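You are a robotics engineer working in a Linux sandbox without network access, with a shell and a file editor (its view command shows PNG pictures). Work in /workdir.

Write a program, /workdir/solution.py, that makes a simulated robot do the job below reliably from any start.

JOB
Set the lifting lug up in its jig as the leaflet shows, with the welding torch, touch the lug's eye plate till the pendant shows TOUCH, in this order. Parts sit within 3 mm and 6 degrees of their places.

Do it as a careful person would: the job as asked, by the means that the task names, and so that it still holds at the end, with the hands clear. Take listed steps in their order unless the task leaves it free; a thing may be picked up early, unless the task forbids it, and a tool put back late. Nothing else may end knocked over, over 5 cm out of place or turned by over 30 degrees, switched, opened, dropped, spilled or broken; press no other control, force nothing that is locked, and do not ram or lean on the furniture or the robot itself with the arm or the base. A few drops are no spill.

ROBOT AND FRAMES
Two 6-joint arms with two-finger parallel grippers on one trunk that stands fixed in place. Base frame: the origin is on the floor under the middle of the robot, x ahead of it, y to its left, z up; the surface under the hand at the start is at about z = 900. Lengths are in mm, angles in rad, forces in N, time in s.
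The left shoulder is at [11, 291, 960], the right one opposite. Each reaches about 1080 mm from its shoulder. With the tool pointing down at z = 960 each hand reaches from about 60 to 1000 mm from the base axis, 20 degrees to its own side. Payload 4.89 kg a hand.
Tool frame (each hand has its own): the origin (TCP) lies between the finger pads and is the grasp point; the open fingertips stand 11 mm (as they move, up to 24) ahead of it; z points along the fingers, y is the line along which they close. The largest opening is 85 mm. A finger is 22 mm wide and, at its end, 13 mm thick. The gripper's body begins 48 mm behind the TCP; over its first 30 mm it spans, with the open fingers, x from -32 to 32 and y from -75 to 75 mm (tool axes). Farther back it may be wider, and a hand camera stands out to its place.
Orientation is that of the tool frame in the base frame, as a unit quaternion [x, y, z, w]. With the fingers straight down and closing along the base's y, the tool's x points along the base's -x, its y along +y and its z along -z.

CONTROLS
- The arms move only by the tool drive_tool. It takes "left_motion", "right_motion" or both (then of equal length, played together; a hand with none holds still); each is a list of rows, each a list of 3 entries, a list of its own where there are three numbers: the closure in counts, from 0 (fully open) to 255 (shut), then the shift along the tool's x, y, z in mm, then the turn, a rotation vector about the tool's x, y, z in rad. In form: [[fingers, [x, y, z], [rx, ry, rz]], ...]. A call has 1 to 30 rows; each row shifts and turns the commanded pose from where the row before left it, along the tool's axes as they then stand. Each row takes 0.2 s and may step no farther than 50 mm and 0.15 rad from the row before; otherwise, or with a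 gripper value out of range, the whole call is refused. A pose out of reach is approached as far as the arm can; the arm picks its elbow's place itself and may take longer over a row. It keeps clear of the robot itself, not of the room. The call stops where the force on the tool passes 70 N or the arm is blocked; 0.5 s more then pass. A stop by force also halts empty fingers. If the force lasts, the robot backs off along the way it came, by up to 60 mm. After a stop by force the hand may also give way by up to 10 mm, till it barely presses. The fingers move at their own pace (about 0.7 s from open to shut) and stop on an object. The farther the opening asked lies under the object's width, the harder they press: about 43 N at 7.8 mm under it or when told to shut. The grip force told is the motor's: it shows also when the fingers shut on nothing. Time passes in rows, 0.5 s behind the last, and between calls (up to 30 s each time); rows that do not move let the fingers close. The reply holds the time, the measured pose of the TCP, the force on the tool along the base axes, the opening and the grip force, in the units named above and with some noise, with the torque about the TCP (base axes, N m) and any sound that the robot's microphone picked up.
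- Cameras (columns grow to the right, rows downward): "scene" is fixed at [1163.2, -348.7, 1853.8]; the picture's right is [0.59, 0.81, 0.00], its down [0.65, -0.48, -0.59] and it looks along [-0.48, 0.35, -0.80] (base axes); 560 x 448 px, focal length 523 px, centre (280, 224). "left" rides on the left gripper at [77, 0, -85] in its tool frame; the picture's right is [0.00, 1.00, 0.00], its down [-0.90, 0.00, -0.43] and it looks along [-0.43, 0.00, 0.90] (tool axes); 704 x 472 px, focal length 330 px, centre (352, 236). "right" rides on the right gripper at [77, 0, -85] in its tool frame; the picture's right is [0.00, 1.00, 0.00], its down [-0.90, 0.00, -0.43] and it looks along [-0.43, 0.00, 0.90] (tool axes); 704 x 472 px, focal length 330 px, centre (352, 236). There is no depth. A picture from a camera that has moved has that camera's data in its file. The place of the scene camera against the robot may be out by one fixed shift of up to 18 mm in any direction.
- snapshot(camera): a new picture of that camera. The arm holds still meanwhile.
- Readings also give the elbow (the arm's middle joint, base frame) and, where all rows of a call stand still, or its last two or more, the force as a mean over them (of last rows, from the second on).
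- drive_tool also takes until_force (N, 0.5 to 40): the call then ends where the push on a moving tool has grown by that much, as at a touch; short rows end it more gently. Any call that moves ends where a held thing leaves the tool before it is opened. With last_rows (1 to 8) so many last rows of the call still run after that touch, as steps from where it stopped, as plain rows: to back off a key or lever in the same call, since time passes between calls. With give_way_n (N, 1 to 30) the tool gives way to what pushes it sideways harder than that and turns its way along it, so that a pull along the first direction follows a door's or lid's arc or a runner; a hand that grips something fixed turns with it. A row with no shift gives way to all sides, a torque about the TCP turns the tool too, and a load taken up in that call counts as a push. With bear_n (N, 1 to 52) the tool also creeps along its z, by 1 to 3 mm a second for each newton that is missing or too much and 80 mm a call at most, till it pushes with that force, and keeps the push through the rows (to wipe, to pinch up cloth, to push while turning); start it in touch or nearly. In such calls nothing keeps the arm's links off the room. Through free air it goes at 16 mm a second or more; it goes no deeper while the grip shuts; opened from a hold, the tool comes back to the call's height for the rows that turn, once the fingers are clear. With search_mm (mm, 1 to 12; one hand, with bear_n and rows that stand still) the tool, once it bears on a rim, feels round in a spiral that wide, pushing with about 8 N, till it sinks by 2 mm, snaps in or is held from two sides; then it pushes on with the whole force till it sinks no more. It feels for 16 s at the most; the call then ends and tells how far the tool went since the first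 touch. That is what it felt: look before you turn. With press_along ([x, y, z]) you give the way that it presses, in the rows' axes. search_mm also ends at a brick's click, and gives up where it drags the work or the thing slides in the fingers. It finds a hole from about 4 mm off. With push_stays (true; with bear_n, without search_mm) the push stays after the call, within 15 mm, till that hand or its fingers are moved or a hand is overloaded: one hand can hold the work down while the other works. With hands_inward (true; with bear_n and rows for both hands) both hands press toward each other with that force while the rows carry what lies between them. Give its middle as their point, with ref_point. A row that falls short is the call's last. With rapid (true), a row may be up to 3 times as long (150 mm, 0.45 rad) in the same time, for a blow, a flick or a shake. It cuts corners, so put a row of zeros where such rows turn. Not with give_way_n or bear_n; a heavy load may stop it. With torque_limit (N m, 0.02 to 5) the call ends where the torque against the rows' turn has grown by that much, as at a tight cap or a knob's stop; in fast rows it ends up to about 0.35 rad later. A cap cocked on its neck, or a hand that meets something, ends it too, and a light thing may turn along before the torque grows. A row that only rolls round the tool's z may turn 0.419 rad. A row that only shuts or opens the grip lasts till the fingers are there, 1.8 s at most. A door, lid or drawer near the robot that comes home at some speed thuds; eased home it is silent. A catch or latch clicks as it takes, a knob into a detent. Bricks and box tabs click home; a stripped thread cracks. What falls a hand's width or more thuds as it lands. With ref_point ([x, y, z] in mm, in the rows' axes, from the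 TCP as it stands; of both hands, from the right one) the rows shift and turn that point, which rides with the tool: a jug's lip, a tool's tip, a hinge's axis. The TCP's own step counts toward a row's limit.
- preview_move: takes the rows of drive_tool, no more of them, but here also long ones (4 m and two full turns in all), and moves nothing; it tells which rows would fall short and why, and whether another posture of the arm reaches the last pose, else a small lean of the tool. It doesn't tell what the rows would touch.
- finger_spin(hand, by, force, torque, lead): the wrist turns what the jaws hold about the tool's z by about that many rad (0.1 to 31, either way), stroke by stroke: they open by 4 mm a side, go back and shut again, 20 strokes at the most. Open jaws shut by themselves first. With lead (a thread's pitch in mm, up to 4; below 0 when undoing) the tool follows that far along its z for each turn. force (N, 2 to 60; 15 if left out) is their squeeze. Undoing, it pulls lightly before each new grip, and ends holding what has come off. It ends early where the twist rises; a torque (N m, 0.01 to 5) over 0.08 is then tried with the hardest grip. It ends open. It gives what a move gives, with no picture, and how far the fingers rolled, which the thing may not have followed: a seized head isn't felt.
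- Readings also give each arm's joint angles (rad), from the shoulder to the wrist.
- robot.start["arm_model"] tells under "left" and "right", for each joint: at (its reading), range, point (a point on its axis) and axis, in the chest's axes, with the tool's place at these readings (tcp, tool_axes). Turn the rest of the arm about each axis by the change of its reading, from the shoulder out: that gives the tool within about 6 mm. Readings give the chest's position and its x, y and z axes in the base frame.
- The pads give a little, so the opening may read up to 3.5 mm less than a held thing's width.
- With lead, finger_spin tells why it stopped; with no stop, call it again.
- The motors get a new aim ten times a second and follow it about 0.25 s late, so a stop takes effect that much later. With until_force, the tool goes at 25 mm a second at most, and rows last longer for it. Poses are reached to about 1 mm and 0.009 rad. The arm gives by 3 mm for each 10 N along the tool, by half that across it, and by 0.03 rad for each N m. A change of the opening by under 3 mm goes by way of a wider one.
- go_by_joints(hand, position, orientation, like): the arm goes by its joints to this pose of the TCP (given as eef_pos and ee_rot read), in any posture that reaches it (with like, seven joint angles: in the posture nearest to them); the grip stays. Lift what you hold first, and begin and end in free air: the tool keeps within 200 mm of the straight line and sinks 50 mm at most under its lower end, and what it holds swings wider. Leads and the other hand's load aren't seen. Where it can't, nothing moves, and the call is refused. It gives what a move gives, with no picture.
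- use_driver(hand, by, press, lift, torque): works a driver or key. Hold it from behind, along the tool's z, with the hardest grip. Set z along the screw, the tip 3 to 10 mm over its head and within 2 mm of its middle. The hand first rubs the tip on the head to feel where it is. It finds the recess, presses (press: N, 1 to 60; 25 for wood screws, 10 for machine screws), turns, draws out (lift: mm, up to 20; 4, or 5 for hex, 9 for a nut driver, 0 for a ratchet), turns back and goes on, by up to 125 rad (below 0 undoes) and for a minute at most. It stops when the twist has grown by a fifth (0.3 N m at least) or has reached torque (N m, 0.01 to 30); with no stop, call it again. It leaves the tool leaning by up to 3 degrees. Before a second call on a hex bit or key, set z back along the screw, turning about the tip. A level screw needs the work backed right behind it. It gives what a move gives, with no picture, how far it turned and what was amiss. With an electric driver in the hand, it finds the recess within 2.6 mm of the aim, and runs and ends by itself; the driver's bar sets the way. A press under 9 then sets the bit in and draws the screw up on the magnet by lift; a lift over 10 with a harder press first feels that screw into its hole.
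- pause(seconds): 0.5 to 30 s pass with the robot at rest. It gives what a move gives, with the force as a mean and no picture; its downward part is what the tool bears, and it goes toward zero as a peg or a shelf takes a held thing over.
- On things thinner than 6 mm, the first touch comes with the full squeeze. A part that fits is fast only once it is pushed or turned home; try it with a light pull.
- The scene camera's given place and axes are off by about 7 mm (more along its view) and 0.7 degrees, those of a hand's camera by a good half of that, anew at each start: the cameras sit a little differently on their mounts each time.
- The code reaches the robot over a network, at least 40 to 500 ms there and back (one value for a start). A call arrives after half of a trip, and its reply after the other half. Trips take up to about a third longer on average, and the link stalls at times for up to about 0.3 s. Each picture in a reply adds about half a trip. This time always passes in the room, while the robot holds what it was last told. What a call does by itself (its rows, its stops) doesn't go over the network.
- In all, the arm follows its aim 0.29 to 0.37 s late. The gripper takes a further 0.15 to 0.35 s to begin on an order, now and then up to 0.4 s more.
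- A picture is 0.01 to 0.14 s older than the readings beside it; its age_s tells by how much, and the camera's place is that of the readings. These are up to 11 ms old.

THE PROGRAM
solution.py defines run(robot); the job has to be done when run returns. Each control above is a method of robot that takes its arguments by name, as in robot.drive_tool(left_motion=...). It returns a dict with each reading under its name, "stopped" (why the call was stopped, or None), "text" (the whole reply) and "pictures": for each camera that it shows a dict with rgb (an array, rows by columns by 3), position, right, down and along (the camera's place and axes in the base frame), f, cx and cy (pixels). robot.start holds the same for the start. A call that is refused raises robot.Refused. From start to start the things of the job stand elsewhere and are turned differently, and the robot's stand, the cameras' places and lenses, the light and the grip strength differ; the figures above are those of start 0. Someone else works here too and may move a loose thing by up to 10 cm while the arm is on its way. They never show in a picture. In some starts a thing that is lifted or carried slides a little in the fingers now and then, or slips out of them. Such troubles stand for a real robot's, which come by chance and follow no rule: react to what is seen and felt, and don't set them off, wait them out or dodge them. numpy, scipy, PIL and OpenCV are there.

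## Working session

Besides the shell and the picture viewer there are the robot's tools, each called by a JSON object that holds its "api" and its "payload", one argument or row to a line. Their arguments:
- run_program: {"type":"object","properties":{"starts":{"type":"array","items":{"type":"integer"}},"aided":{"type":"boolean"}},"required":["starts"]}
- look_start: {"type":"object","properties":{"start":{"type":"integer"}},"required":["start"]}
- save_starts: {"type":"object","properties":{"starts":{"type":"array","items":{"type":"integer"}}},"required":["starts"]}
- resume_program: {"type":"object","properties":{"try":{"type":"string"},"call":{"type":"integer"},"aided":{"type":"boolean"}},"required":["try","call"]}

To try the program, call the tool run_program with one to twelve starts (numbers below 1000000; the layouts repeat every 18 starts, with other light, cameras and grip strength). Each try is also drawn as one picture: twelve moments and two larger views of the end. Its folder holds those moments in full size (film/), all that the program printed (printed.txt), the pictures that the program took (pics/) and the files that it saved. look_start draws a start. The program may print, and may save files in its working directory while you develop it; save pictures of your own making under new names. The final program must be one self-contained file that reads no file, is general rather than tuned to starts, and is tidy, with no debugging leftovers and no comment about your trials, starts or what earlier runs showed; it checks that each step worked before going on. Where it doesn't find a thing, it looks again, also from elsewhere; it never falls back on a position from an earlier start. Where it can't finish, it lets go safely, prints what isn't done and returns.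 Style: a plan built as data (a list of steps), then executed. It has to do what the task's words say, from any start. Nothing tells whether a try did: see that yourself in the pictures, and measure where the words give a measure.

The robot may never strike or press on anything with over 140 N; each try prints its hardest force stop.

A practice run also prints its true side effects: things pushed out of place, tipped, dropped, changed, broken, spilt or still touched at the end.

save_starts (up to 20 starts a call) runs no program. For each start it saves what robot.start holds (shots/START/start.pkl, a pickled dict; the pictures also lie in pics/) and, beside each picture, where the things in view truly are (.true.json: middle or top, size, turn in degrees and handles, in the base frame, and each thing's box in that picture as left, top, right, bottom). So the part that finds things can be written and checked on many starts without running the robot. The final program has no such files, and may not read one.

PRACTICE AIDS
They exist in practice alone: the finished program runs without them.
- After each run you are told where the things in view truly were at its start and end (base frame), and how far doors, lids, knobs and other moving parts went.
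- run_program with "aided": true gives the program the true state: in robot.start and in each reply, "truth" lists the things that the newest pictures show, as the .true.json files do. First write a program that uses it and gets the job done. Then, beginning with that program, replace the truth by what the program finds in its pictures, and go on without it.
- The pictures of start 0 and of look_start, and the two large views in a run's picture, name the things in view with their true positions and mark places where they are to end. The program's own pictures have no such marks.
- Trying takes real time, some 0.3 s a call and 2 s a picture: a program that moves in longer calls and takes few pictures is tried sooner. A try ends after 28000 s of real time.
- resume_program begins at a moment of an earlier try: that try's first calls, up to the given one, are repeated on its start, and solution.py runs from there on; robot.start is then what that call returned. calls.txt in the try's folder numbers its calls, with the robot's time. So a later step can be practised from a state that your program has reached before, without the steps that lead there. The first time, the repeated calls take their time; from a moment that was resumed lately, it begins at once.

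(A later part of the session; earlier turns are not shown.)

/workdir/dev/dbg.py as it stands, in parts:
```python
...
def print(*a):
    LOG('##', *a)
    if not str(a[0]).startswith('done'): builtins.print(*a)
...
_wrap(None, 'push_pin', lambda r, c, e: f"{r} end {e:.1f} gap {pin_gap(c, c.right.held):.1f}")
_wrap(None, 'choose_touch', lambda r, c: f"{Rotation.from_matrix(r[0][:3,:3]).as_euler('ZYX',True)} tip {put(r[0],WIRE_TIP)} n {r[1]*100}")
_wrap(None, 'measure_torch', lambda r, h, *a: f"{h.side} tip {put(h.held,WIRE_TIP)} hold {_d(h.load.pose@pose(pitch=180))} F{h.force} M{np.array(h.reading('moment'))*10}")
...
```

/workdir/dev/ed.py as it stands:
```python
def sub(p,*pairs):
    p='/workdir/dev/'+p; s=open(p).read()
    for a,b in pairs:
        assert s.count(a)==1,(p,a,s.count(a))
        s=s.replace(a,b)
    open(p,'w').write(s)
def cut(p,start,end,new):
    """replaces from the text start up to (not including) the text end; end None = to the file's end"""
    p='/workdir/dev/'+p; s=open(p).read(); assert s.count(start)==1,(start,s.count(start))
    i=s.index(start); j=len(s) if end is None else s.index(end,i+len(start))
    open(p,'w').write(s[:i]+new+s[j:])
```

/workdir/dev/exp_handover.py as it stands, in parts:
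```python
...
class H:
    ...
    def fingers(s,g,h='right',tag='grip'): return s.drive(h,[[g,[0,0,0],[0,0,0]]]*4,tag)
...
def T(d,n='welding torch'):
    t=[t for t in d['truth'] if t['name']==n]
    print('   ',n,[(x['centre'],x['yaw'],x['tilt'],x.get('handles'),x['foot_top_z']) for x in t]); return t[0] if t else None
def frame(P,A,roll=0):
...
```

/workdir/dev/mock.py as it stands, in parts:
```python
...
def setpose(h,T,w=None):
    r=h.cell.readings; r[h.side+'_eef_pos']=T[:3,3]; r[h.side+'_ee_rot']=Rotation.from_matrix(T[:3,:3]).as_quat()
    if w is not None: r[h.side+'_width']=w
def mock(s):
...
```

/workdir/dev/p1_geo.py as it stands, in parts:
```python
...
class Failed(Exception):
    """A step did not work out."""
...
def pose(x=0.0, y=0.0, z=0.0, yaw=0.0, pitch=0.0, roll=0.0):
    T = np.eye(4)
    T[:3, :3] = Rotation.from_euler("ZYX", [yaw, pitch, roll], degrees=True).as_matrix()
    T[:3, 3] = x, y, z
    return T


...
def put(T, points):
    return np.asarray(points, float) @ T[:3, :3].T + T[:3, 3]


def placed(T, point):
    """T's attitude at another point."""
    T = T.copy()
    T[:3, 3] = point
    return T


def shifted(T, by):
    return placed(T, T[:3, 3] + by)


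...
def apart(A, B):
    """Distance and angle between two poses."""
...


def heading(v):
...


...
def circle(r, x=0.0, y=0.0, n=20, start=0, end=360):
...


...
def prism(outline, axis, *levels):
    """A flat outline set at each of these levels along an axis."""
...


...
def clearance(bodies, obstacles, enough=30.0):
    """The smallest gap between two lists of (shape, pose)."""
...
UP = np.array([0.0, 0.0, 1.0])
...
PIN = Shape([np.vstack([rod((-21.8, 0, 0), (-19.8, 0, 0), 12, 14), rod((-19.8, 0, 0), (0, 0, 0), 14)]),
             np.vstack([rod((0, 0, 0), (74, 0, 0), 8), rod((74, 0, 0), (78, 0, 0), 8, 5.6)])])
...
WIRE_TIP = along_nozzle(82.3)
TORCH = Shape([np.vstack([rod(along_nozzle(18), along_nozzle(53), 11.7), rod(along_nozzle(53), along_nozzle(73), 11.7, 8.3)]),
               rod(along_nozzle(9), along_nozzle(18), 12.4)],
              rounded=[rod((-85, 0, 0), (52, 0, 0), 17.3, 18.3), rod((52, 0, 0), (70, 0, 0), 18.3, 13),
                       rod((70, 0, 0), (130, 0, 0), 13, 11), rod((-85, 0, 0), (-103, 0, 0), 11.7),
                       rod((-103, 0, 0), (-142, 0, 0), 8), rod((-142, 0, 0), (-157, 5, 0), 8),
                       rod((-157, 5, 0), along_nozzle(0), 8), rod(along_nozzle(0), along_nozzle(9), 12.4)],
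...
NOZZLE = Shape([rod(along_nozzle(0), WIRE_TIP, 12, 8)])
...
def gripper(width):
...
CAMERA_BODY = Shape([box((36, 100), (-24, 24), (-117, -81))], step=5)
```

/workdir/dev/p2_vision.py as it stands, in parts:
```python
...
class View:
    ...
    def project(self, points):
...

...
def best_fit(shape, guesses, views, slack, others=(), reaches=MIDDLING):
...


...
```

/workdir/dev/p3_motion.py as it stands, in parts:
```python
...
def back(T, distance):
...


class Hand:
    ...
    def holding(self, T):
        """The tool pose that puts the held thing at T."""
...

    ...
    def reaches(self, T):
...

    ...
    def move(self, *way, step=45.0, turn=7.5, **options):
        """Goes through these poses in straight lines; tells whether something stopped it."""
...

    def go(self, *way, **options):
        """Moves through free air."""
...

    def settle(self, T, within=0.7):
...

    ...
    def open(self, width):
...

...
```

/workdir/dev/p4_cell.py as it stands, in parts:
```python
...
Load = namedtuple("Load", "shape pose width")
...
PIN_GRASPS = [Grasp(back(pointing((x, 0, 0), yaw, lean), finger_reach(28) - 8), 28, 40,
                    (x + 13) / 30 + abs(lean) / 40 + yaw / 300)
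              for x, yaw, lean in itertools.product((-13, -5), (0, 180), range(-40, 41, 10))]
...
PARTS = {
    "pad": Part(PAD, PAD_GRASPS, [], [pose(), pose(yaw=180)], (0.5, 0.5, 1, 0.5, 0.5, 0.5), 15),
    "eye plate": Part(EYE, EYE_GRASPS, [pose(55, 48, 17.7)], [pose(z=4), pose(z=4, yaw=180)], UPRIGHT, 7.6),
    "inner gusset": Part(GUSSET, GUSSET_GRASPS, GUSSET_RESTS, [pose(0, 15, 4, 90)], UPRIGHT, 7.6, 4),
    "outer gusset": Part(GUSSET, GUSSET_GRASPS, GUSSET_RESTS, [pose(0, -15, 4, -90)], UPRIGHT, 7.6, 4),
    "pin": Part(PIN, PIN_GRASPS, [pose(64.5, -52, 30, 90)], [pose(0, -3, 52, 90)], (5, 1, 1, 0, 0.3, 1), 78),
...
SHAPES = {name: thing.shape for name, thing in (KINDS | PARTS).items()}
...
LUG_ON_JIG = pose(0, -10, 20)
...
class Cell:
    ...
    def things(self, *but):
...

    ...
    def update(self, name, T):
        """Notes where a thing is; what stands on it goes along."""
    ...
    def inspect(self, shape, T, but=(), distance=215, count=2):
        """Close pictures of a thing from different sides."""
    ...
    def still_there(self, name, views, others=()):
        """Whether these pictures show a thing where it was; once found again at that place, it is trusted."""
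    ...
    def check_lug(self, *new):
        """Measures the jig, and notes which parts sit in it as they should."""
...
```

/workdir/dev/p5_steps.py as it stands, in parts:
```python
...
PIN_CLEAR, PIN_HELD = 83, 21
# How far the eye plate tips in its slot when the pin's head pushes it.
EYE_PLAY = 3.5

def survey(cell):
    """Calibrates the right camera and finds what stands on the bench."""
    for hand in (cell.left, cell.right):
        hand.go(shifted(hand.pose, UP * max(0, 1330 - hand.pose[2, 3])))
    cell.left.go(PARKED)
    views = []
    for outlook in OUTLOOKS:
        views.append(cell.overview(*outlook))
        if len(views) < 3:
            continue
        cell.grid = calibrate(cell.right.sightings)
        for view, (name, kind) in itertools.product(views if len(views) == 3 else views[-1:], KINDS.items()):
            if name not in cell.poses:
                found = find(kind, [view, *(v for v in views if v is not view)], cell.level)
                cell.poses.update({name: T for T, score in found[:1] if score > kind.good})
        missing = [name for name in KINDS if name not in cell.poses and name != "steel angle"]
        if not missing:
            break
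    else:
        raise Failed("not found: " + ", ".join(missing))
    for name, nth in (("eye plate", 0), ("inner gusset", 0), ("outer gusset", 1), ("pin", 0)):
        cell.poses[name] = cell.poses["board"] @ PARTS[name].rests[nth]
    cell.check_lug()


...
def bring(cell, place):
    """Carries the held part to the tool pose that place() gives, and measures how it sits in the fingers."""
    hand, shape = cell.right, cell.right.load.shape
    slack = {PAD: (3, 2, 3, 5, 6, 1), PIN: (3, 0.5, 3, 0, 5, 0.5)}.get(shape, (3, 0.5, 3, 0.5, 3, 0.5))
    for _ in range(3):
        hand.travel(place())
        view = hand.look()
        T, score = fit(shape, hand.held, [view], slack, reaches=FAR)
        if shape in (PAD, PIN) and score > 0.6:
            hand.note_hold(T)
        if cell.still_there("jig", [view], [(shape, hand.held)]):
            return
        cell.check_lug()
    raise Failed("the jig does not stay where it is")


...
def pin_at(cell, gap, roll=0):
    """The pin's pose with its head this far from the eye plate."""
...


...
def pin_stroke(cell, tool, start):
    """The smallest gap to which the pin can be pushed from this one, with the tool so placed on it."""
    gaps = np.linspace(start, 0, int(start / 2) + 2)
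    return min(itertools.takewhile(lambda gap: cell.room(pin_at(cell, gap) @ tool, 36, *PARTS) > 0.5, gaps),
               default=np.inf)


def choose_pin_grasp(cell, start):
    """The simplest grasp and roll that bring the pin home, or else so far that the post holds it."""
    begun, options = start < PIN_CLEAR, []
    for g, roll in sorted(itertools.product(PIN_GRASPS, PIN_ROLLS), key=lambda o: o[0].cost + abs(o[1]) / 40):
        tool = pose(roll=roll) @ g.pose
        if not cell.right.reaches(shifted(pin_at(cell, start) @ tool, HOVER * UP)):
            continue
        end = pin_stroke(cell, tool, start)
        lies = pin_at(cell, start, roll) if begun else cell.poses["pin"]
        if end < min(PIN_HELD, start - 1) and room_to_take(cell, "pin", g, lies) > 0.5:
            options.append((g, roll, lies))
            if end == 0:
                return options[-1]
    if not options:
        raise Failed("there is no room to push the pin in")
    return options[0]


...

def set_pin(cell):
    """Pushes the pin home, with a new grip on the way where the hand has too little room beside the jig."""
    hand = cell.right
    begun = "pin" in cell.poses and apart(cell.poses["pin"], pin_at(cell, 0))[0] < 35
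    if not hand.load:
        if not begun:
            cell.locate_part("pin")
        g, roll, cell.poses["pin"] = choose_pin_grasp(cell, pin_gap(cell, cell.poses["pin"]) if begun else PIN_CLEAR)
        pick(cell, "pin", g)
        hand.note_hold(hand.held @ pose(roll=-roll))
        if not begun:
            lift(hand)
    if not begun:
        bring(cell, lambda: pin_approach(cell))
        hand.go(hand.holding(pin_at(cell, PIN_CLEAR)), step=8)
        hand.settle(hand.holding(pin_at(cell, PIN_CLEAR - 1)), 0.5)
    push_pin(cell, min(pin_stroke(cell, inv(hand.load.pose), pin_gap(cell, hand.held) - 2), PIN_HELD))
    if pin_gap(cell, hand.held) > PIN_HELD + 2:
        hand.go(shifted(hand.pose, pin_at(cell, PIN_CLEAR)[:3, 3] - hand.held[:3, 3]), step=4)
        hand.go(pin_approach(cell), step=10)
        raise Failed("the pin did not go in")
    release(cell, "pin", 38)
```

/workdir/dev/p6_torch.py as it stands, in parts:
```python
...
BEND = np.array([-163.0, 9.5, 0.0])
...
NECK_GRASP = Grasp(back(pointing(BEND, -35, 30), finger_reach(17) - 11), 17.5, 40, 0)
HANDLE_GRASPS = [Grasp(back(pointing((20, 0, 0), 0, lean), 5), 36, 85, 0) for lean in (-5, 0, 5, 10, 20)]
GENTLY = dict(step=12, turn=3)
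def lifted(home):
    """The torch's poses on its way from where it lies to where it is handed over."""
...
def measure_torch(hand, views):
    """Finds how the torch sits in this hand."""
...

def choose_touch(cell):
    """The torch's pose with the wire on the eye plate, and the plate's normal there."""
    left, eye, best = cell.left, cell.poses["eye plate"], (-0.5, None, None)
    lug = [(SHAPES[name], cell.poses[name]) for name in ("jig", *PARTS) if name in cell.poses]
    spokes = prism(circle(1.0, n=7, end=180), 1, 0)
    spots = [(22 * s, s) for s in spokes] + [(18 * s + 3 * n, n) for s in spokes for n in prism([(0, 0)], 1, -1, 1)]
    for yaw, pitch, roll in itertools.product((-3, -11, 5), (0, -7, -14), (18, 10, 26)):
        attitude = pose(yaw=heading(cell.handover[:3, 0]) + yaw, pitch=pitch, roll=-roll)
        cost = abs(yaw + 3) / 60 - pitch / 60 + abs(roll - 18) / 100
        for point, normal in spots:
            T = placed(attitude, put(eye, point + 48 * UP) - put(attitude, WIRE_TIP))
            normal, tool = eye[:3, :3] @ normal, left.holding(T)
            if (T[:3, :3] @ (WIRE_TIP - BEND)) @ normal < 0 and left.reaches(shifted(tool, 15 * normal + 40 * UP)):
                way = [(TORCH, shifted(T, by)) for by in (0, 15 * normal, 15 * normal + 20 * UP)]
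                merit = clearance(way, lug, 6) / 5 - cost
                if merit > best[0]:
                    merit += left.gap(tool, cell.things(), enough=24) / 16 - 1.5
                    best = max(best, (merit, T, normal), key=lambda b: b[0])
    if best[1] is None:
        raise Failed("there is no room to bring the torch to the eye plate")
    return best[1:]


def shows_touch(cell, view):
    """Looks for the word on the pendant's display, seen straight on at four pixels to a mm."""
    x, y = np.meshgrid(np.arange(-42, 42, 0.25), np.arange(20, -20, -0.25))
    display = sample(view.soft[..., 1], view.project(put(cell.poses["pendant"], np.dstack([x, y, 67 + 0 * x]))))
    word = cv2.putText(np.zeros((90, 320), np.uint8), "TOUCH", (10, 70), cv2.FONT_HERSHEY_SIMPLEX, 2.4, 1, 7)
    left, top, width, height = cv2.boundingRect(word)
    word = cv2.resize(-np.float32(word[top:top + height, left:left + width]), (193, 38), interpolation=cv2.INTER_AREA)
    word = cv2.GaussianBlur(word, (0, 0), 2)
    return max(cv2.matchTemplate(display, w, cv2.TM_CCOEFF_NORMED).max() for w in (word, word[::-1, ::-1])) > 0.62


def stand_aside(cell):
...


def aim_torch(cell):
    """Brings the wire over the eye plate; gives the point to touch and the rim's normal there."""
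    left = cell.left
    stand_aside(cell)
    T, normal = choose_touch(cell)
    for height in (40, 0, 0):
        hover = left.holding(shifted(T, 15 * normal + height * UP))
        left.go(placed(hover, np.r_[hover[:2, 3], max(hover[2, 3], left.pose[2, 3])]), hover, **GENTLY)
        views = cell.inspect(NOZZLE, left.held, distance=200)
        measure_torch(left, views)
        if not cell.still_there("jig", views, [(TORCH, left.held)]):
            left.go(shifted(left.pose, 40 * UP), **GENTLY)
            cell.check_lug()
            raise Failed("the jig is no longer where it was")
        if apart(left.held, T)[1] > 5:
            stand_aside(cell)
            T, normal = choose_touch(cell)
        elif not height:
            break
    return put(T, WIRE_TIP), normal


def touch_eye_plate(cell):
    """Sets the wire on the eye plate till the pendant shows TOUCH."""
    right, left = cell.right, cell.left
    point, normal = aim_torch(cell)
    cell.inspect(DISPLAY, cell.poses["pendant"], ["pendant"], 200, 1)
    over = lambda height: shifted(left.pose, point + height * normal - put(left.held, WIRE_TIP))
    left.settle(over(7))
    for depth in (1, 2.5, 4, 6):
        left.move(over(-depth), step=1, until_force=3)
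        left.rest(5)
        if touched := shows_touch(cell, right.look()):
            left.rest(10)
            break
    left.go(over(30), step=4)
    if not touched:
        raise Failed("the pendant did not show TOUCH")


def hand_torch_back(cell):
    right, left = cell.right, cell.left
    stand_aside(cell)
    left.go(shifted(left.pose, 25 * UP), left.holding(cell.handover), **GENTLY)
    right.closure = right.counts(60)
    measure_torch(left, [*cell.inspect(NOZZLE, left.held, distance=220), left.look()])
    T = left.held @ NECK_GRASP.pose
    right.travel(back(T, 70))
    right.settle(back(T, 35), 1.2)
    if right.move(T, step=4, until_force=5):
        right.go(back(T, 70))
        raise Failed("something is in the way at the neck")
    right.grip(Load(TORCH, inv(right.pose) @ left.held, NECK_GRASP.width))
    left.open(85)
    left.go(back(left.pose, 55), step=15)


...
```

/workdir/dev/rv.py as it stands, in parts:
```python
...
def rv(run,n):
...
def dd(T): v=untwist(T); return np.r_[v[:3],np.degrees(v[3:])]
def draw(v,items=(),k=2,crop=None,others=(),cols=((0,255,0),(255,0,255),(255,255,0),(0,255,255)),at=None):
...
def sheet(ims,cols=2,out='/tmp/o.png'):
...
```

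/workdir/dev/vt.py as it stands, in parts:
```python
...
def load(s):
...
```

```bash
cd /workdir; grep -c "REAL DROP" runs/029*/log.txt | tr '\n' ' '; echo; grep -n "## pin" -A45 runs/029_start50/log.txt | cut -c1-170 | sed -n '8,32p'; grep "## torch" -A30 runs/029_start50/log.txt | cut -c1-170 | tail -22;  grep "## pin" -A50 runs/029_start61/log.txt | cut -c1-170 | grep -v "look\|TRUE" | tail -42
```

```text
runs/029_start1008/log.txt:0 runs/029_start1009/log.txt:0 runs/029_start1010/log.txt:0 runs/029_start1012/log.txt:0 runs/029_start1013/log.txt:0 runs/029_start1017/log.txt:0 runs/029_start1018/log.txt:0 runs/029_start1020/log.txt:0 runs/029_start1021/log.txt:0 runs/029_start50/log.txt:0 runs/029_start60/log.txt:0 runs/029_start61/log.txt:0 
134-  fit PIN v[32] 0.78 d[ 0.3  0.  -0.  -0.  -0.  -0.1] -> [ 533.7 -214.4  930.8] y0.1 t0.1
135- c147 t372.9 r [ 521.1 -214.8  949.7] y-179.8 t0.2 F[-0.2 -0.1 -0.4] w40.4 {'until_force': 5}  
136-  shut: w27.6 F[0.6 0.1 0.5]
137-   TRUE locating pin [643.0, 112.0, 995.0] 132.0 90
138- look 33 right call 153
139-  fit PIN v[33] 0.78 d[-0.4 -0.4 -0.7 -0.   0.1 -0.1] -> [664.2 131.3 995.9] y-137.9 t0.0
140-  fit JIG v[33] 0.83 d[ 0.2  1.4 -0.  -0.1  0.  -0.1] -> [551.  112.6 900.2] y132.3 t0.1
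141- c159 t400.9 r [594.4 143.3 990.1] y42.7 t20.1 F[ 0.4  0.4 -3. ] w27.6 {'until_force': 4} stopped in row 22 (right hand): the force on the tool changed by as much as 
142- c160 t402.9 r [591.8 140.5 990.2] y42.4 t20.2 F[-1.   2.4 -2.6] w27.6 {'bear_n': 5, 'give_way_n': 1.5}  
143- c161 t405.7 r [575.8 126.4 990.1] y42.7 t20.0 F[ 0.3 -1.1 -2.9] w27.6 {'until_force': 4}  
144- c162 t408.5 r [571.3 122.5 989.9] y42.6 t20.1 F[ 3.   2.8 -4.4] w27.6 {'bear_n': 5, 'give_way_n': 1.5}  
145-  push_pin: None end 0.0 gap -3.2 (30s)
146-   TRUE eye plate [559.0, 119.0, 955.0] 132.0 0
147-   TRUE locating pin [542.0, 104.0, 972.0] 131.0 90
148-   TRUE gusset [([548.0, 109.0, 936.0], -138.0, 0)]
149- look 34 right call 168
150- look 35 right call 170
151-  fit JIG v[34, 35] 0.90 d[ 0.1  0.4  0.1  0.  -0.  -0. ] -> [551.8 113.2 900.3] y132.4 t0.1
152-  fit PAD v[34, 35] 0.80 d[-0.1  0.1  1.  -0.  -0.  -0. ] -> [559.1 119.8 921.3] y132.4 t0.1
153-  best PAD v[34, 35] 0.80 d[-0.1  0.1 -2.3 -0.  -0.  -0. ] -> [559.1 119.8 921.8] y132.4 t0.1
154-  fit EYE v[34, 35] 0.79 d[-0.1  0.1 -0.2 -0.  -0.1 -0.1] -> [559.1 119.7 925. ] y132.3 t0.0
155-  fit GUSSET v[34, 35] 0.51 d[ 0.3  0.1  0.  -0.3  0.   0. ] -> [548.  109.4 925.3] y-137.6 t0.2
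156-  fit GUSSET v[34, 35] 0.39 d[ 1.4  0.1 -0.  -0.3  0.   0.1] -> [571.2 130.9 925.3] y42.4 t0.4
157-  fit PIN v[34, 35] 0.77 d[-2.1  0.3  0.2  0.   0.  -0.5] -> [563.  123.  973.5] y-138.2 t0.1
158-  best PIN v[34, 35] 0.77 d[ 1.7  0.3  0.2  0.   0.  -0.5] -> [563.  123.  973.5] y-138.2 t0.1
 look 41 right call 182
  fit TORCH v[41] 0.79 d[-0.4  1.3  0.   0.1  0.2  0.3] -> [999.5 228.8 917.9] y73.1 t0.3
  settle: [-0.9  0.4 -0.   0.   0.   0.1]
 c186 t472.0 r [936.2  70.2 932.5] y-142.4 t30.0 F[-0.3 -0.6 -0.3] w40.0 {'until_force': 5}  
  shut: w18.2 F[1.  1.6 3.2]
   TRUE welding torch [691.0, 149.0, 1064.0] 80.0 86
   TRUE torch nozzle [553.0, 91.0, 1112.0] 80.0 86
 look 42 left call 192
 look 43 right call 193
  best TORCH v[42, 43] 0.74 d[-1.5 -1.9  0.8 -4.7 -0.2 -0.3] -> [ 751.8  150.7 1056.7] y31.4 t24.4
  measure_torch: right tip [ 517.3   99.  1116.1] hold [-121.3   83.2   82.7   -4.7   27.4  -35. ] F[11.3  1.9 -8.4] M[-0.3  0.1 -0.8]
   TRUE welding torch [691.0, 148.0, 1064.0] 80.0 86
 look 44 left call 195
  best TORCH v[42, 43, 44] 0.68 d[-0.  -0.3 -3.9 -1.7  1.6 -0.1] -> [ 751.4  148.6 1053.2] y30.8 t26.7
  measure_torch: right tip [ 517.3   99.1 1116. ] hold [-119.7   82.7   86.3   -2.6   28.4  -35.4] F[10.6  4.  -9.1] M[-0.7  0.3 -0.9]
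 c196 t500.6 l [ 767.9  159.9 1049.5] y-150.9 t31.0 F[-0.1  0.1 -0.3] w85.2 {'until_force': 6}  
  shut: w34.1 F[-1.1  0.2 -0.3]
   TRUE welding torch [695.0, 149.0, 1059.0] 80.0 88
   TRUE torch nozzle [556.0, 88.0, 1102.0] 80.0 88
 look 45 right call 200
   TRUE welding torch [694.0, 149.0, 1059.0] 80.0 88
 look 46 left call 201
## pin call 133 t357.1 cpu93
  fit BOARD v[30, 31] 0.83 d[-0.2  0.   0.1  0.  -0.   0.1] -> [ 484.9 -249.5  899.8] y-89.9 t0.0
  fit PIN v[30, 31] 0.83 d[-0.2 -0.1  0.   0.  -0.  -0. ] -> [ 432.9 -314.2  929.9] y0.1 t0.0
  choose_pin_grasp: 83.0 [-2.5  0.  12.5  0.  40.   0. ] roll -40
  fit PIN v[32] 0.77 d[ 0.   0.2  0.  -0.  -0.  -0.1] -> [ 432.9 -314.   929.9] y0.0 t0.0
 c143 t386.7 r [ 432.2 -314.2  944.4] y-180.0 t40.0 F[-0.4 -0.5  0.4] w40.2 {'until_force': 5}  
  shut: w28.1 F[ 0.6  0.8 -0.2]
  fit PIN v[33] 0.79 d[-0.3 -0.1  0.5 -0.   1.1  0.1] -> [547.4 118.6 998. ] y-104.0 t1.4
  fit JIG v[33] 0.70 d[-0.   0.2  0.   0.  -0.   0. ] -> [467.4  39.1 899.7] y165.2 t0.0
 c158 t419.7 r [486.5  75.6 981.3] y46.2 t53.5 F[-2.1  0.5  0.2] w27.5 {'until_force': 4} stopped in row 21 (right hand): the force on the tool changed by as much as was 
 c159 t421.7 r [485.1  71.3 981.2] y46.5 t53.5 F[-1.7  0.9 -0.7] w27.5 {'bear_n': 5, 'give_way_n': 1.5}  
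 c160 t423.6 r [482.7  61.6 981.8] y46.5 t53.5 F[0.8 1.3 0.1] w27.5 {'until_force': 4} stopped in row 6 (right hand): the force on the tool changed by as much as was aske
 c161 t425.6 r [481.8  60.3 982. ] y46.6 t53.7 F[-0.5  4.2  0.4] w27.5 {'bear_n': 5, 'give_way_n': 1.5}  
 c162 t427.0 r [481.7  59.1 981.9] y46.7 t53.7 F[-0.5  2.9  0.2] w27.5 {'until_force': 4} stopped in row 3 (right hand): the force on the tool changed by as much as was a
 c163 t429.0 r [481.6  58.6 981.9] y46.7 t53.7 F[0.9 4.1 0.3] w27.5 {'bear_n': 5, 'give_way_n': 1.5}  
 c164 t430.2 r [481.1  58.2 981.9] y46.8 t53.8 F[0.4 4.3 0.9] w27.5 {'until_force': 4} stopped in row 3 (right hand): the force on the tool changed by as much as was aske
 c165 t432.2 r [481.   58.2 982.1] y46.8 t53.7 F[2.4 3.9 0.7] w27.5 {'bear_n': 5, 'give_way_n': 1.5}  
 c166 t433.5 r [480.8  57.8 982.2] y46.9 t53.7 F[1.2 3.6 0.4] w27.5 {'until_force': 4} stopped in row 3 (right hand): the force on the tool changed by as much as was aske
 c167 t435.6 r [481.   57.7 982.4] y46.8 t53.9 F[0.5 4.3 0.4] w27.5 {'bear_n': 5, 'give_way_n': 1.5}  
 c168 t438.3 r [481.   57.3 982.5] y46.8 t53.9 F[ 1.   4.9 -0.1] w27.5 {'bear_n': 5, 'give_way_n': 1.5}  
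  push_pin: None end 0.0 gap 8.4 (45s)
  fit JIG v[34, 35] 0.93 d[-0.2 -0.   0.  -0.   0.  -0.1] -> [467.6  39.3 899.7] y165.1 t0.0
  fit PAD v[34, 35] 0.84 d[ 0.2  0.2  0.9 -0.1  0.1  0. ] -> [469.9  48.7 920.6] y165.2 t0.1
  fit EYE v[34, 35] 0.74 d[ 0.1 -0.  -0.3  0.2 -0.3 -0.1] -> [469.8  48.8 924.2] y165.1 t0.3
  fit GUSSET v[34, 35] 0.48 d[ 1.4 -0.  -0.   0.1 -0.  -0. ] -> [465.7  32.9 924.6] y-104.8 t0.2
  fit GUSSET v[34, 35] 0.00 d[ 0.  0.  0. -0.  0. -0.] -> [473.8  63.2 924.6] y75.2 t0.1
  fit PIN v[34, 35] 0.46 d[ 1.3  0.5 -0.1 -0.  -0.   0.3] -> [470.7  50.2 972.5] y-104.6 t0.1
  best PIN v[34, 35] 0.79 d[-14.1   0.8  -1.2  -0.   -0.1   0. ] -> [476.   68.7 971.4] y-104.8 t0.1
## inner gusset call 176 t457.8 cpu108
  fit BOARD v[36, 37] 0.80 d[ 0.2  0.2  0.1 -0.   0.  -0. ] -> [ 485.1 -249.7  899.9] y-89.9 t0.0
  fit GUSSET v[36, 37] 0.46 d[ 0.6 -0.1  0.   2.3  0.   0.1] -> [ 533.7 -211.7  917.9] y0.2 t2.3
  fit GUSSET v[36, 37] 0.39 d[-0.3 -0.3 -0.   0.7 -0.   0.1] -> [ 532.7 -151.9  917.9] y0.2 t0.7
## trouble (stand a gusset between the eye plate and the post): the inner gusset was not found
## inner gusset call 180 t472.6 cpu111
  fit BOARD v[38, 39] 0.80 d[ 0.  -0.1 -0.  -0.  -0.  -0.1] -> [ 485.1 -249.8  899.9] y-90.0 t0.0
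  fit GUSSET v[38, 39] 0.46 d[0.3 0.  0.  1.6 0.  0.1] -> [ 533.4 -211.8  917.8] y0.1 t1.6
  fit GUSSET v[38, 39] 0.47 d[ 0.5 -0.2 -0.   2.6  0.   0.1] -> [ 533.6 -151.9  917.8] y0.2 t2.6
## trouble (stand a gusset between the eye plate and the post): the inner gusset was not found
```

```bash
cd /workdir; grep "## touch" -B4 runs/029_start50/log.txt | head -4 | cut -c1-200; grep -n "c168" runs/029_start61/log.txt | cut -c1-60; cat > /tmp/a.py <<'E'
exec(open('/workdir/dev/rv.py').read())
v=rv('029_start61',33); P=v.poses; ld=v.d['load'][0][1]
class C: pass
c=C(); c.lug=P['pad']
g=[g for g in PIN_GRASPS if abs(dd(g.pose@pose(pitch=180))[4]-40)<1 and abs(g.pose[0,3]+2.5)<1][0]
for gap in (14,10,8,4,0):
    T=pin_at(c,gap)@inv(ld); print(gap,T[:3,3],{n:round(clearance([(gripper(28),T),(CAMERA_BODY,T)],[(SHAPES[n],P[n])]),1) for n in P if n!='pin'})
print({n:dd(inv(P['pad'])@P[n]) for n in ('eye plate','inner gusset','outer gusset')}, dd(inv(P['jig'])@P['pad']))
vs=[rv('029_start61',n) for n in (34,35)]
T,s=best_fit(PIN,[pin_at(c,10)],vs,(5,2,2,0,3,3)); print(s,dd(inv(pin_at(c,0))@T))
sheet([draw(w,[(PIN,T)],k=3,crop=(600,450)) for w in vs],2)
E
python3 /tmp/a.py
```

```text
   TRUE welding torch [694.0, 149.0, 1059.0] 80.0 88
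 look 46 left call 201
  best TORCH v[45, 46] 0.67 d[ 0.4 -0.3  0.9 -0.8 -1.3  0.1] -> [ 755.2  150.6 1050.7] y31.9 t25.3
  measure_torch: left tip [ 520.2   95.4 1104.6] hold [19.2 -0.4  4.7  0.8 -6.4 -0.1] F[10.3  2.4 -3.4] M[ 3.8 -4.7  3.2]
153: c168 t438.3 r [481.   57.3 982.5] y46.8 t53.9 F[ 1.   4
14 [482.75  64.8  981.95] {'jig': np.float64(13.9), 'board': 30.0, 'pendant': 30.0, 'torch': 30.0, 'leaflet': 30.0, 'steel angle': 30.0, 'pad': np.float64(18.5), 'eye plate': np.float64(-1.0), 'inner gusset': np.float64(14.0), 'outer gusset': np.float64(6.4)}
10 [481.75  60.93 981.94] {'jig': np.float64(13.7), 'board': 30.0, 'pendant': 30.0, 'torch': 30.0, 'leaflet': 30.0, 'steel angle': 30.0, 'pad': np.float64(17.9), 'eye plate': np.float64(-3.1), 'inner gusset': np.float64(12.1), 'outer gusset': np.float64(3.8)}
8 [481.24  58.99 981.93] {'jig': np.float64(12.1), 'board': 30.0, 'pendant': 30.0, 'torch': 30.0, 'leaflet': 30.0, 'steel angle': 30.0, 'pad': np.float64(18.1), 'eye plate': np.float64(-3.8), 'inner gusset': np.float64(11.3), 'outer gusset': np.float64(3.1)}
4 [480.24  55.12 981.92] {'jig': np.float64(11.0), 'board': 30.0, 'pendant': 30.0, 'torch': 30.0, 'leaflet': 30.0, 'steel angle': 30.0, 'pad': np.float64(18.3), 'eye plate': np.float64(-5.6), 'inner gusset': np.float64(9.2), 'outer gusset': np.float64(0.7)}
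0 [479.23  51.25 981.91] {'jig': np.float64(9.5), 'board': 30.0, 'pendant': 30.0, 'torch': 30.0, 'leaflet': 30.0, 'steel angle': 30.0, 'pad': np.float64(18.0), 'eye plate': np.float64(-6.5), 'inner gusset': np.float64(8.3), 'outer gusset': np.float64(-0.3)}
{'eye plate': array([ 0.03,  0.16,  3.78,  0.52, -0.13,  0.25]), 'inner gusset': array([-0.09, 15.18,  4.01, -0.27,  0.01, 89.98]), 'outer gusset': array([ -0.08, -15.69,   3.98,   0.05,   0.12, -90.09])} [-0.28 -9.97 20.75 -0.15 -0.1   0.23]
0.40640883988740206 [-10.77   0.32  -0.57  -0.    -0.35  -0.24]
```

View /tmp/o.png

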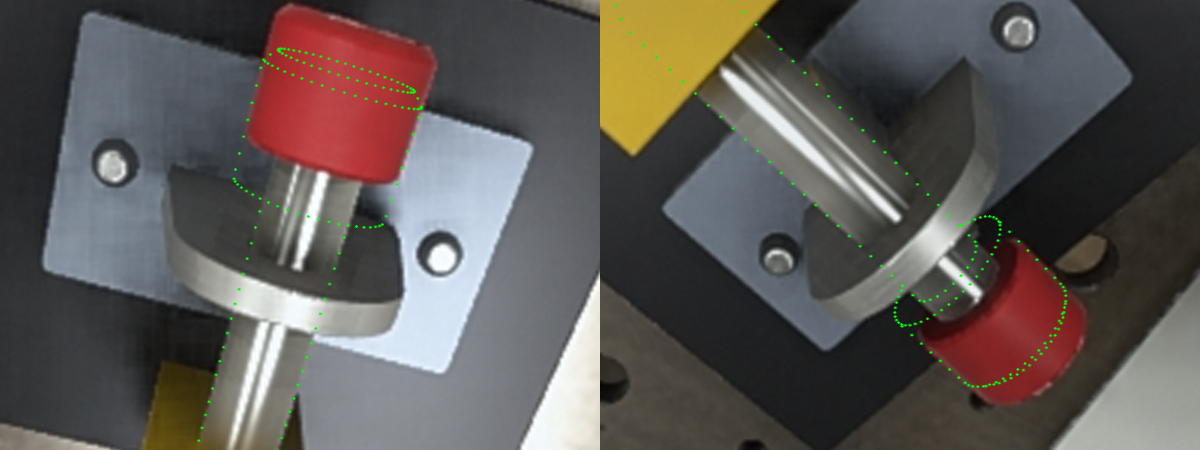

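```bash
cd /workdir; cat >> dev/mock.py <<'E'
def restored(run,call=None,view=None):
    """a cell from a saved state (the last one by default), hands as in a saved view"""
    D=glob.glob(f'/workdir/runs/{run}')[0]; f=sorted(glob.glob(D+'/state*.pkl'))[-1] if call is None else D+f'/state{call:03d}.pkl'
    s=pickle.load(open(f,'rb')); c=mock(0); s.pop('n')
    for h,(m,cl,ld) in zip((c.right,c.left),s.pop('hands')): h.mount[:]=m; h.closure=cl; h.load=ld and Load(globals()[ld[0]],*ld[1:])
    c.__dict__.update(s)
    d=pickle.load(open(sorted(glob.glob(D+'/v*.pkl'))[-1] if view is None else D+f'/v{view:03d}.pkl','rb'))
    for h,(w,T) in zip((c.right,c.left),d['hands']): setpose(h,T,w)
    return c
E
sed -i 's/@ tool, 36, \*PARTS) > 0.5/@ tool, 36, "pin") > 0.5/' dev/p5_steps.py
cat > /tmp/b.py <<'E'
exec(open('/workdir/dev/mock.py').read())
c=restored('029_start50'); print(list(c.poses),c.seated); left=c.left; eye=c.poses['eye plate']
print(grep:=[l for l in open('/workdir/runs/029_start50/log.txt') if 'choose_touch' in l or 'measure' in l or '##' in l or 'TRUE w' in l][-14:])
E
python3 /tmp/b.py | sed 's/\\n/\n/g' | cut -c1-200
```

```text
['jig', 'board', 'pendant', 'leaflet', 'steel angle', 'pad', 'eye plate', 'inner gusset', 'outer gusset', 'pin'] ['pad', 'eye plate', 'inner gusset', 'outer gusset', 'pin']
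['  choose_touch: [ 19.8 -14.  -10. ] tip [571.9 105.6 984.1] n [ 58.2 -64.1  50. ]
', '   TRUE welding torch [760.0, 110.0, 1052.0] 63.0 99
', '  measure_torch: left tip [ 575.   100.6 1028. ] hold [17.3 -0.8 -1.5 -6.4  8.  -0.2] F[  3.9   2.1 -11. ] M[ 2.6  5.6 12. ]
', '  choose_touch: [ 35.8 -14.  -26. ] tip [566.5 111.5 992.1] n [ 33.6 -37.   86.6] (9s)
', '   TRUE welding torch [733.0, 186.0, 1090.0] 66.0 100
', '  measure_torch: left tip [ 547.2  159.8 1087.8] hold [ 13.6   1.2  -6.3 -12.8  28.5   2.8] F[  9.3   0.6 -12.7] M[2.5 8.8 2.1]
', '## trouble (touch the eye plate till the pendant shows TOUCH): there is no room to bring the torch to the eye plate
', '## touch call 221 t603.3 cpu177
', '## trouble (touch the eye plate till the pendant shows TOUCH): there is no room to bring the torch to the eye plate
', '## touch call 222 t613.2 cpu185
', '## trouble (touch the eye plate till the pendant shows TOUCH): there is no room to bring the torch to the eye plate
', '## touch call 223 t624.3 cpu192
', '## trouble (touch the eye plate till the pendant shows TOUCH): there is no room to bring the torch to the eye plate
', '## not done: touch the eye plate till the pendant shows TOUCH; put the torch back; look the lug over and take the hands clear
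']
```

```bash
cd /workdir; cat > /tmp/e.py <<'E'
exec(open('/workdir/dev/ed.py').read())
sub('p6_torch.py',('for lean in (-5, 0, 5, 10, 20)','for lean in (-15, -10, -5, 0, 10, 20)'))
cut('p6_torch.py','def choose_touch','def shows_touch','''def choose_touch(cell, poses):
    """The torch's pose with the wire on the eye plate, close to one of these poses; and the plate's normal there."""
    left, eye, best = cell.left, cell.poses["eye plate"], (-0.4, None, None)
    lug = [(SHAPES[name], cell.poses[name]) for name in ("jig", *PARTS) if name in cell.poses]
    spokes = prism(circle(1.0, n=9, end=180), 1, 0)
    spots = [(22 * s, s) for s in spokes] + [(18 * s + 3 * n, n) for s in spokes for n in prism([(0, 0)], 1, -1, 1)]
    for P, (point, normal) in itertools.product(poses, spots):
        T = shifted(P, put(eye, point + 48 * UP) - put(P, WIRE_TIP))
        normal, tool = eye[:3, :3] @ normal, left.holding(T)
        if (T[:3, :3] @ (WIRE_TIP - BEND)) @ normal < 0 and left.reaches(shifted(tool, 15 * (normal + UP))):
            cost = apart(poses[0], T)[1] / 100 + apart(P, shifted(T, 15 * normal))[0] / 300
            room = clearance([(TORCH, shifted(T, by)) for by in (0, 15 * normal, 15 * normal + 20 * UP)], lug, 5) / 5
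            if room - cost > best[0]:
                room = min(room, left.gap(tool, cell.things(), enough=22) / 22)
                best = max(best, (room - cost if room > 0 else -1, T, normal), key=lambda b: b[0])
    if best[1] is None:
        raise Failed("there is no room to bring the torch to the eye plate")
    return best[1:]


''')
cut('p6_torch.py','def aim_torch','def touch_eye_plate','''def hover_torch(cell, T):
    """Brings the torch to this pose and measures where it really is, since the cable turns it in the fingers."""
    left = cell.left
    stand_aside(cell)
    tool = left.holding(T)
    left.go(placed(tool, np.r_[tool[:2, 3], max(tool[2, 3], left.pose[2, 3])]), tool, **GENTLY)
    views = cell.inspect(NOZZLE, left.held, distance=200)
    measure_torch(left, views)
    if not cell.still_there("jig", views, [(TORCH, left.held)]):
        left.go(left.holding(left.held @ pose(pitch=8)), **GENTLY)
        cell.check_lug()
        raise Failed("the jig is no longer where it was")


def aim_torch(cell):
    """Brings the wire before the eye plate; gives the point to touch and the plate's normal there."""
    top = put(cell.poses["eye plate"], 85 * UP)
    level = [pose(*top, heading(cell.handover[:3, 0]) + yaw, roll=-roll) @ pose(*-WIRE_TIP)
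             for yaw, roll in itertools.product((-3, -11, 5), (20, 12, 28, 36))]
    T, normal = choose_touch(cell, level)
    hover_torch(cell, shifted(T, 15 * normal) @ pose(pitch=10))
    for _ in range(2):
        hover_torch(cell, shifted(T, 15 * normal))
        T, normal = choose_touch(cell, [cell.left.held])
        if apart(cell.left.held, shifted(T, 15 * normal))[0] < 12:
            break
    return put(T, WIRE_TIP), normal


''')
sub('p6_torch.py',('    left.settle(over(7))\n','    left.go(over(15), step=4)\n    left.settle(over(7))\n'),
 ('    left.go(over(30), step=4)\n','    left.go(over(15), left.holding(left.held @ pose(pitch=10)), step=4, turn=1.5)\n'),
 ('left.go(shifted(left.pose, 25 * UP), left.holding(cell.handover), **GENTLY)','left.go(left.holding(cell.handover), **GENTLY)'))
sub('p6_torch.py',('left.go(over(15), left.holding(left.held @ pose(pitch=10)), step=4, turn=1.5)','left.go(over(15), step=4)\n    left.go(left.holding(left.held @ pose(pitch=10)), **GENTLY)'))
sub('dbg.py',("lambda r, c: f\"{Rotation","lambda r, c, *a: f\"{Rotation"))
# pin: position-based end
cut('p5_steps.py','# How far the eye plate tips','\n\ndef survey','')
cut('p5_steps.py','    if end == 0:\n        hand.press','\n\ndef set_pin','''    for _ in range(3):
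        if 0.3 < ahead() < 5:
            hand.move(shifted(hand.pose, along * ahead()), step=1, until_force=4)
''')
E
python3 /tmp/e.py
cat > /tmp/a.py <<'E'
exec(open('/workdir/dev/mock.py').read())
for s in range(18):
    c=mock(s); c.seated=list(PARTS)[:-1]; c.poses['pad']=c.poses['jig']@LUG_ON_JIG
    for n in list(PARTS)[1:]: c.poses[n]=c.lug@PARTS[n].seats[0]
    c.poses['pin']=c.poses['board']@PARTS['pin'].rests[0]; st=PIN_CLEAR; pl=[]
    while st>0 and len(pl)<3:
        try: g,roll,lies=choose_pin_grasp(c,st)
        except Failed: pl.append('FAIL'); break
        st=pin_stroke(c,pose(roll=roll)@g.pose,st); pl.append((round(g.cost,1),roll,round(st))); c.poses['pin']=pin_at(c,st)
    c.seated.append('pin'); c.poses['pin']=pin_at(c,0)
    home=c.poses.pop('torch'); H=lifted(home)[-1]; setpose(c.right,H@NECK_GRASP.pose,18)
    Hh=H@pose(*BEND)@pose(roll=-6)@pose(*-BEND)
    g=[g for g in HANDLE_GRASPS if c.left.reaches(Hh@g.pose) and c.left.reaches(back(Hh@g.pose,50))][0]; W=Hh@g.pose
    setpose(c.left,W,36); c.left.load=Load(TORCH,inv(g.pose),36); c.handover=H
    top = put(c.poses["eye plate"], 85 * UP)
    level = [pose(*top, heading(c.handover[:3, 0]) + yaw, roll=-roll) @ pose(*-WIRE_TIP) for yaw, roll in itertools.product((-3, -11, 5), (20, 12, 28, 36))]
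    T,n=choose_touch(c,level); lug=[(SHAPES[k],c.poses[k]) for k in ('jig','eye plate','pin')]
    print(s,pl,'lean',round(np.degrees(np.arcsin(g.pose[0,2]))),Rotation.from_matrix(T[:3,:3]).as_euler('ZYX',True).round(),put(inv(c.poses["eye plate"])@T,WIRE_TIP).round(),'noz',round(clearance([(TORCH,T)],lug),1),'arm',[round(c.left.gap(c.left.holding(x),c.things())) for x in (T,shifted(T,15*n)@pose(pitch=10))],'torch',[round(clearance([(TORCH,x)],c.things('jig',*PARTS))) for x in (T,shifted(T,15*n)@pose(pitch=10))])
E
python3 /tmp/a.py
```

```text
0 [(0.0, 0, 0)] lean -15 [ 38.   0. -28.] [-0. -0. 70.] noz 4.8 arm [30, 30] torch [30, 30]
1 [(0.0, 0, 0)] lean -15 [ 38.   0. -28.] [-0. -0. 70.] noz 4.8 arm [22, 25] torch [30, 30]
2 [(0.0, 0, 0)] lean -15 [ 30.   0. -28.] [ 0.  0. 70.] noz 4.3 arm [18, 11] torch [30, 30]
3 [(0.0, 0, 0)] lean -15 [ 38.   0. -28.] [ 0. -0. 70.] noz 4.8 arm [24, 30] torch [30, 30]
4 [(0.0, 0, 0)] lean -15 [ 38.   0. -28.] [-0. -0. 70.] noz 4.8 arm [23, 30] torch [30, 30]
5 [(0.0, 0, 0)] lean -15 [ 30.   0. -28.] [ 0.  0. 70.] noz 4.3 arm [18, 22] torch [30, 30]
6 [(0.6, -20, 0)] lean -15 [ 30.   0. -20.] [-16.   0.  64.] noz 4.4 arm [22, 18] torch [30, 30]
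7 [(1.0, -40, 14), (0.6, 0, 0)] lean -15 [ 30.   0. -20.] [-16.  -0.  64.] noz 6.1 arm [24, 26] torch [25, 30]
8 [(0.0, 0, 0)] lean -15 [ 38.   0. -28.] [ 0. -0. 70.] noz 4.8 arm [24, 30] torch [30, 30]
9 [(0.0, 0, 0)] lean -15 [ 30.   0. -28.] [16. -0. 64.] noz 5.2 arm [25, 25] torch [30, 30]
10 [(0.0, 0, 0)] lean -15 [ 30.   0. -20.] [17.  3. 55.] noz 5.0 arm [24, 25] torch [26, 27]
11 [(0.0, 0, 0)] lean -15 [ 38.   0. -28.] [-0. -0. 70.] noz 4.8 arm [26, 30] torch [30, 30]
12 [(0.0, 0, 0)] lean -15 [ 30.   0. -36.] [ 8.  0. 68.] noz 4.2 arm [21, 27] torch [30, 30]
13 [(0.0, 0, 0)] lean -15 [ 30.   0. -20.] [-16.  -0.  64.] noz 5.3 arm [29, 30] torch [30, 30]
14 [(0.0, -20, 0)] lean -15 [ 30.   0. -20.] [-16.   0.  64.] noz 4.2 arm [24, 7] torch [30, 30]
15 [(0.0, -30, 0)] lean -15 [ 30.   0. -20.] [-16.   0.  64.] noz 5.7 arm [24, 26] torch [30, 30]
16 [(0.0, 0, 0)] lean -15 [ 22.   0. -36.] [-16.   0.  64.] noz 4.9 arm [29, 30] torch [30, 30]
17 [(0.0, 0, 0)] lean -15 [ 30.   0. -28.] [ 0.  0. 70.] noz 4.8 arm [26, 30] torch [30, 30]
```

```bash
cd /workdir; sed -i 's/pose(pitch=10))$/pose(pitch=8))/; s/left.held @ pose(pitch=10))/left.held @ pose(pitch=8))/' dev/p6_torch.py; grep -n "pitch=8\|pitch=10" dev/p6_torch.py; cat > dev/drops.py <<'E'
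# the dropped parts of run 029: list of dicts(run,name,lost,views,true)
exec(open('/workdir/dev/rv.py').read())
import re
TN={'eye plate':'eye plate','inner gusset':'gusset','outer gusset':'gusset','pin':'locating pin','pad':'slotted pad'}
def drops(runs='029'):
    out=[]
    for D in sorted(glob.glob(f'/workdir/runs/{runs}_start1???')):
        L=open(D+'/log.txt').read(); run=D.split('/')[-1]; known=[]
        for m in re.finditer(r'DROPPED ([a-z ]+) \[(.*?)\] (\d+)\n(.*?)(?=##|$)',L,re.S):
            name=m[1]; ns=[int(n) for n in re.findall(r'look (\d+)',m[4])]; vs=[rv(run,n) for n in ns]; lost=np.array(m[2].split(),float)
            ts=[t for v in vs for t in v.d['truth'] if t['name']==TN[name]]
            if 'gusset' in name:
                other=[T[:3,3] for n,T in vs[0].poses.items() if 'gusset' in n]
                ts=[t for t in ts if all(norm(np.array(t['centre'])-k)>6 for k in known) and not (name=='inner gusset' and t['tilt']<3 and any(norm((t['centre']-o)[:2])<4 for o in other))] or ts
                if ts: known.append(np.array(ts[0]['centre']))
            out.append(dict(run=run,name=name,lost=lost,views=vs,true=ts[0] if ts else None))
    return out
E
cat > /tmp/a.py <<'E'
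exec(open('/workdir/dev/drops.py').read())
ims=[]
for i,d in enumerate(drops()):
    t=d['true']; c=np.array(t['centre']) if t else d['lost']
    print(i,d['run'][-4:],d['name'][:5],len(d['views']),d['lost'].round(),t and (round(norm((c-d['lost'])[:2])),t['tilt'],t.get('foot_top_z')))
    v=max(d['views'],key=lambda v:-norm(v.project(c)-[352,170]))
    im=draw(v,[],k=1.5,crop=(200,200),at=v.project(c)).copy(); cv2.putText(im,str(i),(3,18),0,.6,(0,255,0),2); ims.append(im)
sheet(ims,8)
E
python3 /tmp/a.py
```

```text
127:        left.go(left.holding(left.held @ pose(pitch=8)), **GENTLY)
138:    hover_torch(cell, shifted(T, 15 * normal) @ pose(pitch=8))
162:    left.go(left.holding(left.held @ pose(pitch=8)), **GENTLY)
0 1008 pad 3 [ 363. -123.  994.] (3, 14, [900.0, 925.0])
1 1008 eye p 3 [ 477. -277.  981.] (30, 0, [910.0, 987.0])
2 1008 inner 3 [ 440.   15. 1009.] (42, 90, [916.0, 921.0])
3 1008 outer 3 [ 463. -118.  986.] (32, 90, [908.0, 931.0])
4 1008 pin 3 [ 360. -150. 1003.] (50, 85, [896.0, 943.0])
5 1009 eye p 3 [ 576.  115. 1010.] (70, 108, [898.0, 931.0])
6 1009 inner 3 [ 590.  115. 1010.] (52, 90, [916.0, 921.0])
7 1009 outer 3 [ 583.   61. 1000.] (44, 111, [900.0, 924.0])
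8 1009 pin 3 [ 497.   60. 1013.] (81, 92, [898.0, 933.0])
9 1010 eye p 3 [ 580.  -15. 1007.] (118, 96, [902.0, 962.0])
10 1010 inner 3 [ 628. -186.  980.] (10, 90, [922.0, 927.0])
11 1010 outer 3 [ 619. -129.  981.] (39, 90, [900.0, 905.0])
12 1010 pin 3 [ 503.  -95. 1008.] (42, 92, [894.0, 937.0])
13 1012 eye p 3 [ 481.   37. 1007.] (87, 97, [894.0, 955.0])
14 1012 inner 3 [526. -93. 988.] (78, 123, [890.0, 930.0])
15 1012 outer 3 [518. -74. 985.] (8, 0, [908.0, 946.0])
16 1012 pin 3 [ 409.  -51. 1008.] (75, 92, [895.0, 936.0])
17 1013 eye p 3 [ 628. -228.  980.] (30, 0, [910.0, 987.0])
18 1013 inner 3 [ 627. -134.  981.] (57, 146, [893.0, 938.0])
19 1013 outer 3 [ 573.   33. 1004.] (115, 90, [908.0, 913.0])
20 1013 pin 3 [ 527. -238.  994.] (18, 93, [897.0, 935.0])
21 1017 pad 3 [445. -30. 984.] (4, 13, [900.0, 930.0])
22 1017 eye p 3 [ 579. -180.  981.] (24, 0, [910.0, 987.0])
23 1017 inner 3 [556.  -5. 989.] (17, 0, [908.0, 946.0])
24 1017 outer 3 [579. -35. 980.] (35, 90, [922.0, 927.0])
25 1017 pin 3 [ 498. -157.  995.] (35, 85, [901.0, 938.0])
26 1018 eye p 3 [ 476. -278.  981.] (28, 0, [910.0, 987.0])
27 1018 inner 3 [ 428.  -52. 1002.] (119, 90, [900.0, 905.0])
28 1018 outer 3 [420. -60. 999.] (63, 90, [900.0, 905.0])
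29 1018 pin 3 [ 364. -194. 1004.] (97, 85, [896.0, 943.0])
30 1020 pad 3 [528.  48. 998.] (18, 17, [906.0, 945.0])
31 1020 eye p 3 [ 539.   87. 1007.] (14, 94, [912.0, 954.0])
32 1020 inner 3 [ 580. -104.  979.] (10, 0, [910.0, 948.0])
33 1020 outer 3 [ 559.   44. 1000.] (99, 0, [910.0, 948.0])
34 1020 pin 3 [ 575.   -9. 1008.] (11, 79, [889.0, 943.0])
35 1021 eye p 3 [ 386.  123. 1041.] (117, 90, [900.0, 906.0])
36 1021 inner 3 [ 434.   24. 1018.] (39, 90, [908.0, 913.0])
37 1021 outer 3 [ 430.   71. 1018.] (61, 90, [900.0, 905.0])
38 1021 pin 3 [ 384. -165. 1034.] (272, 86, [34.0, 81.0])
```

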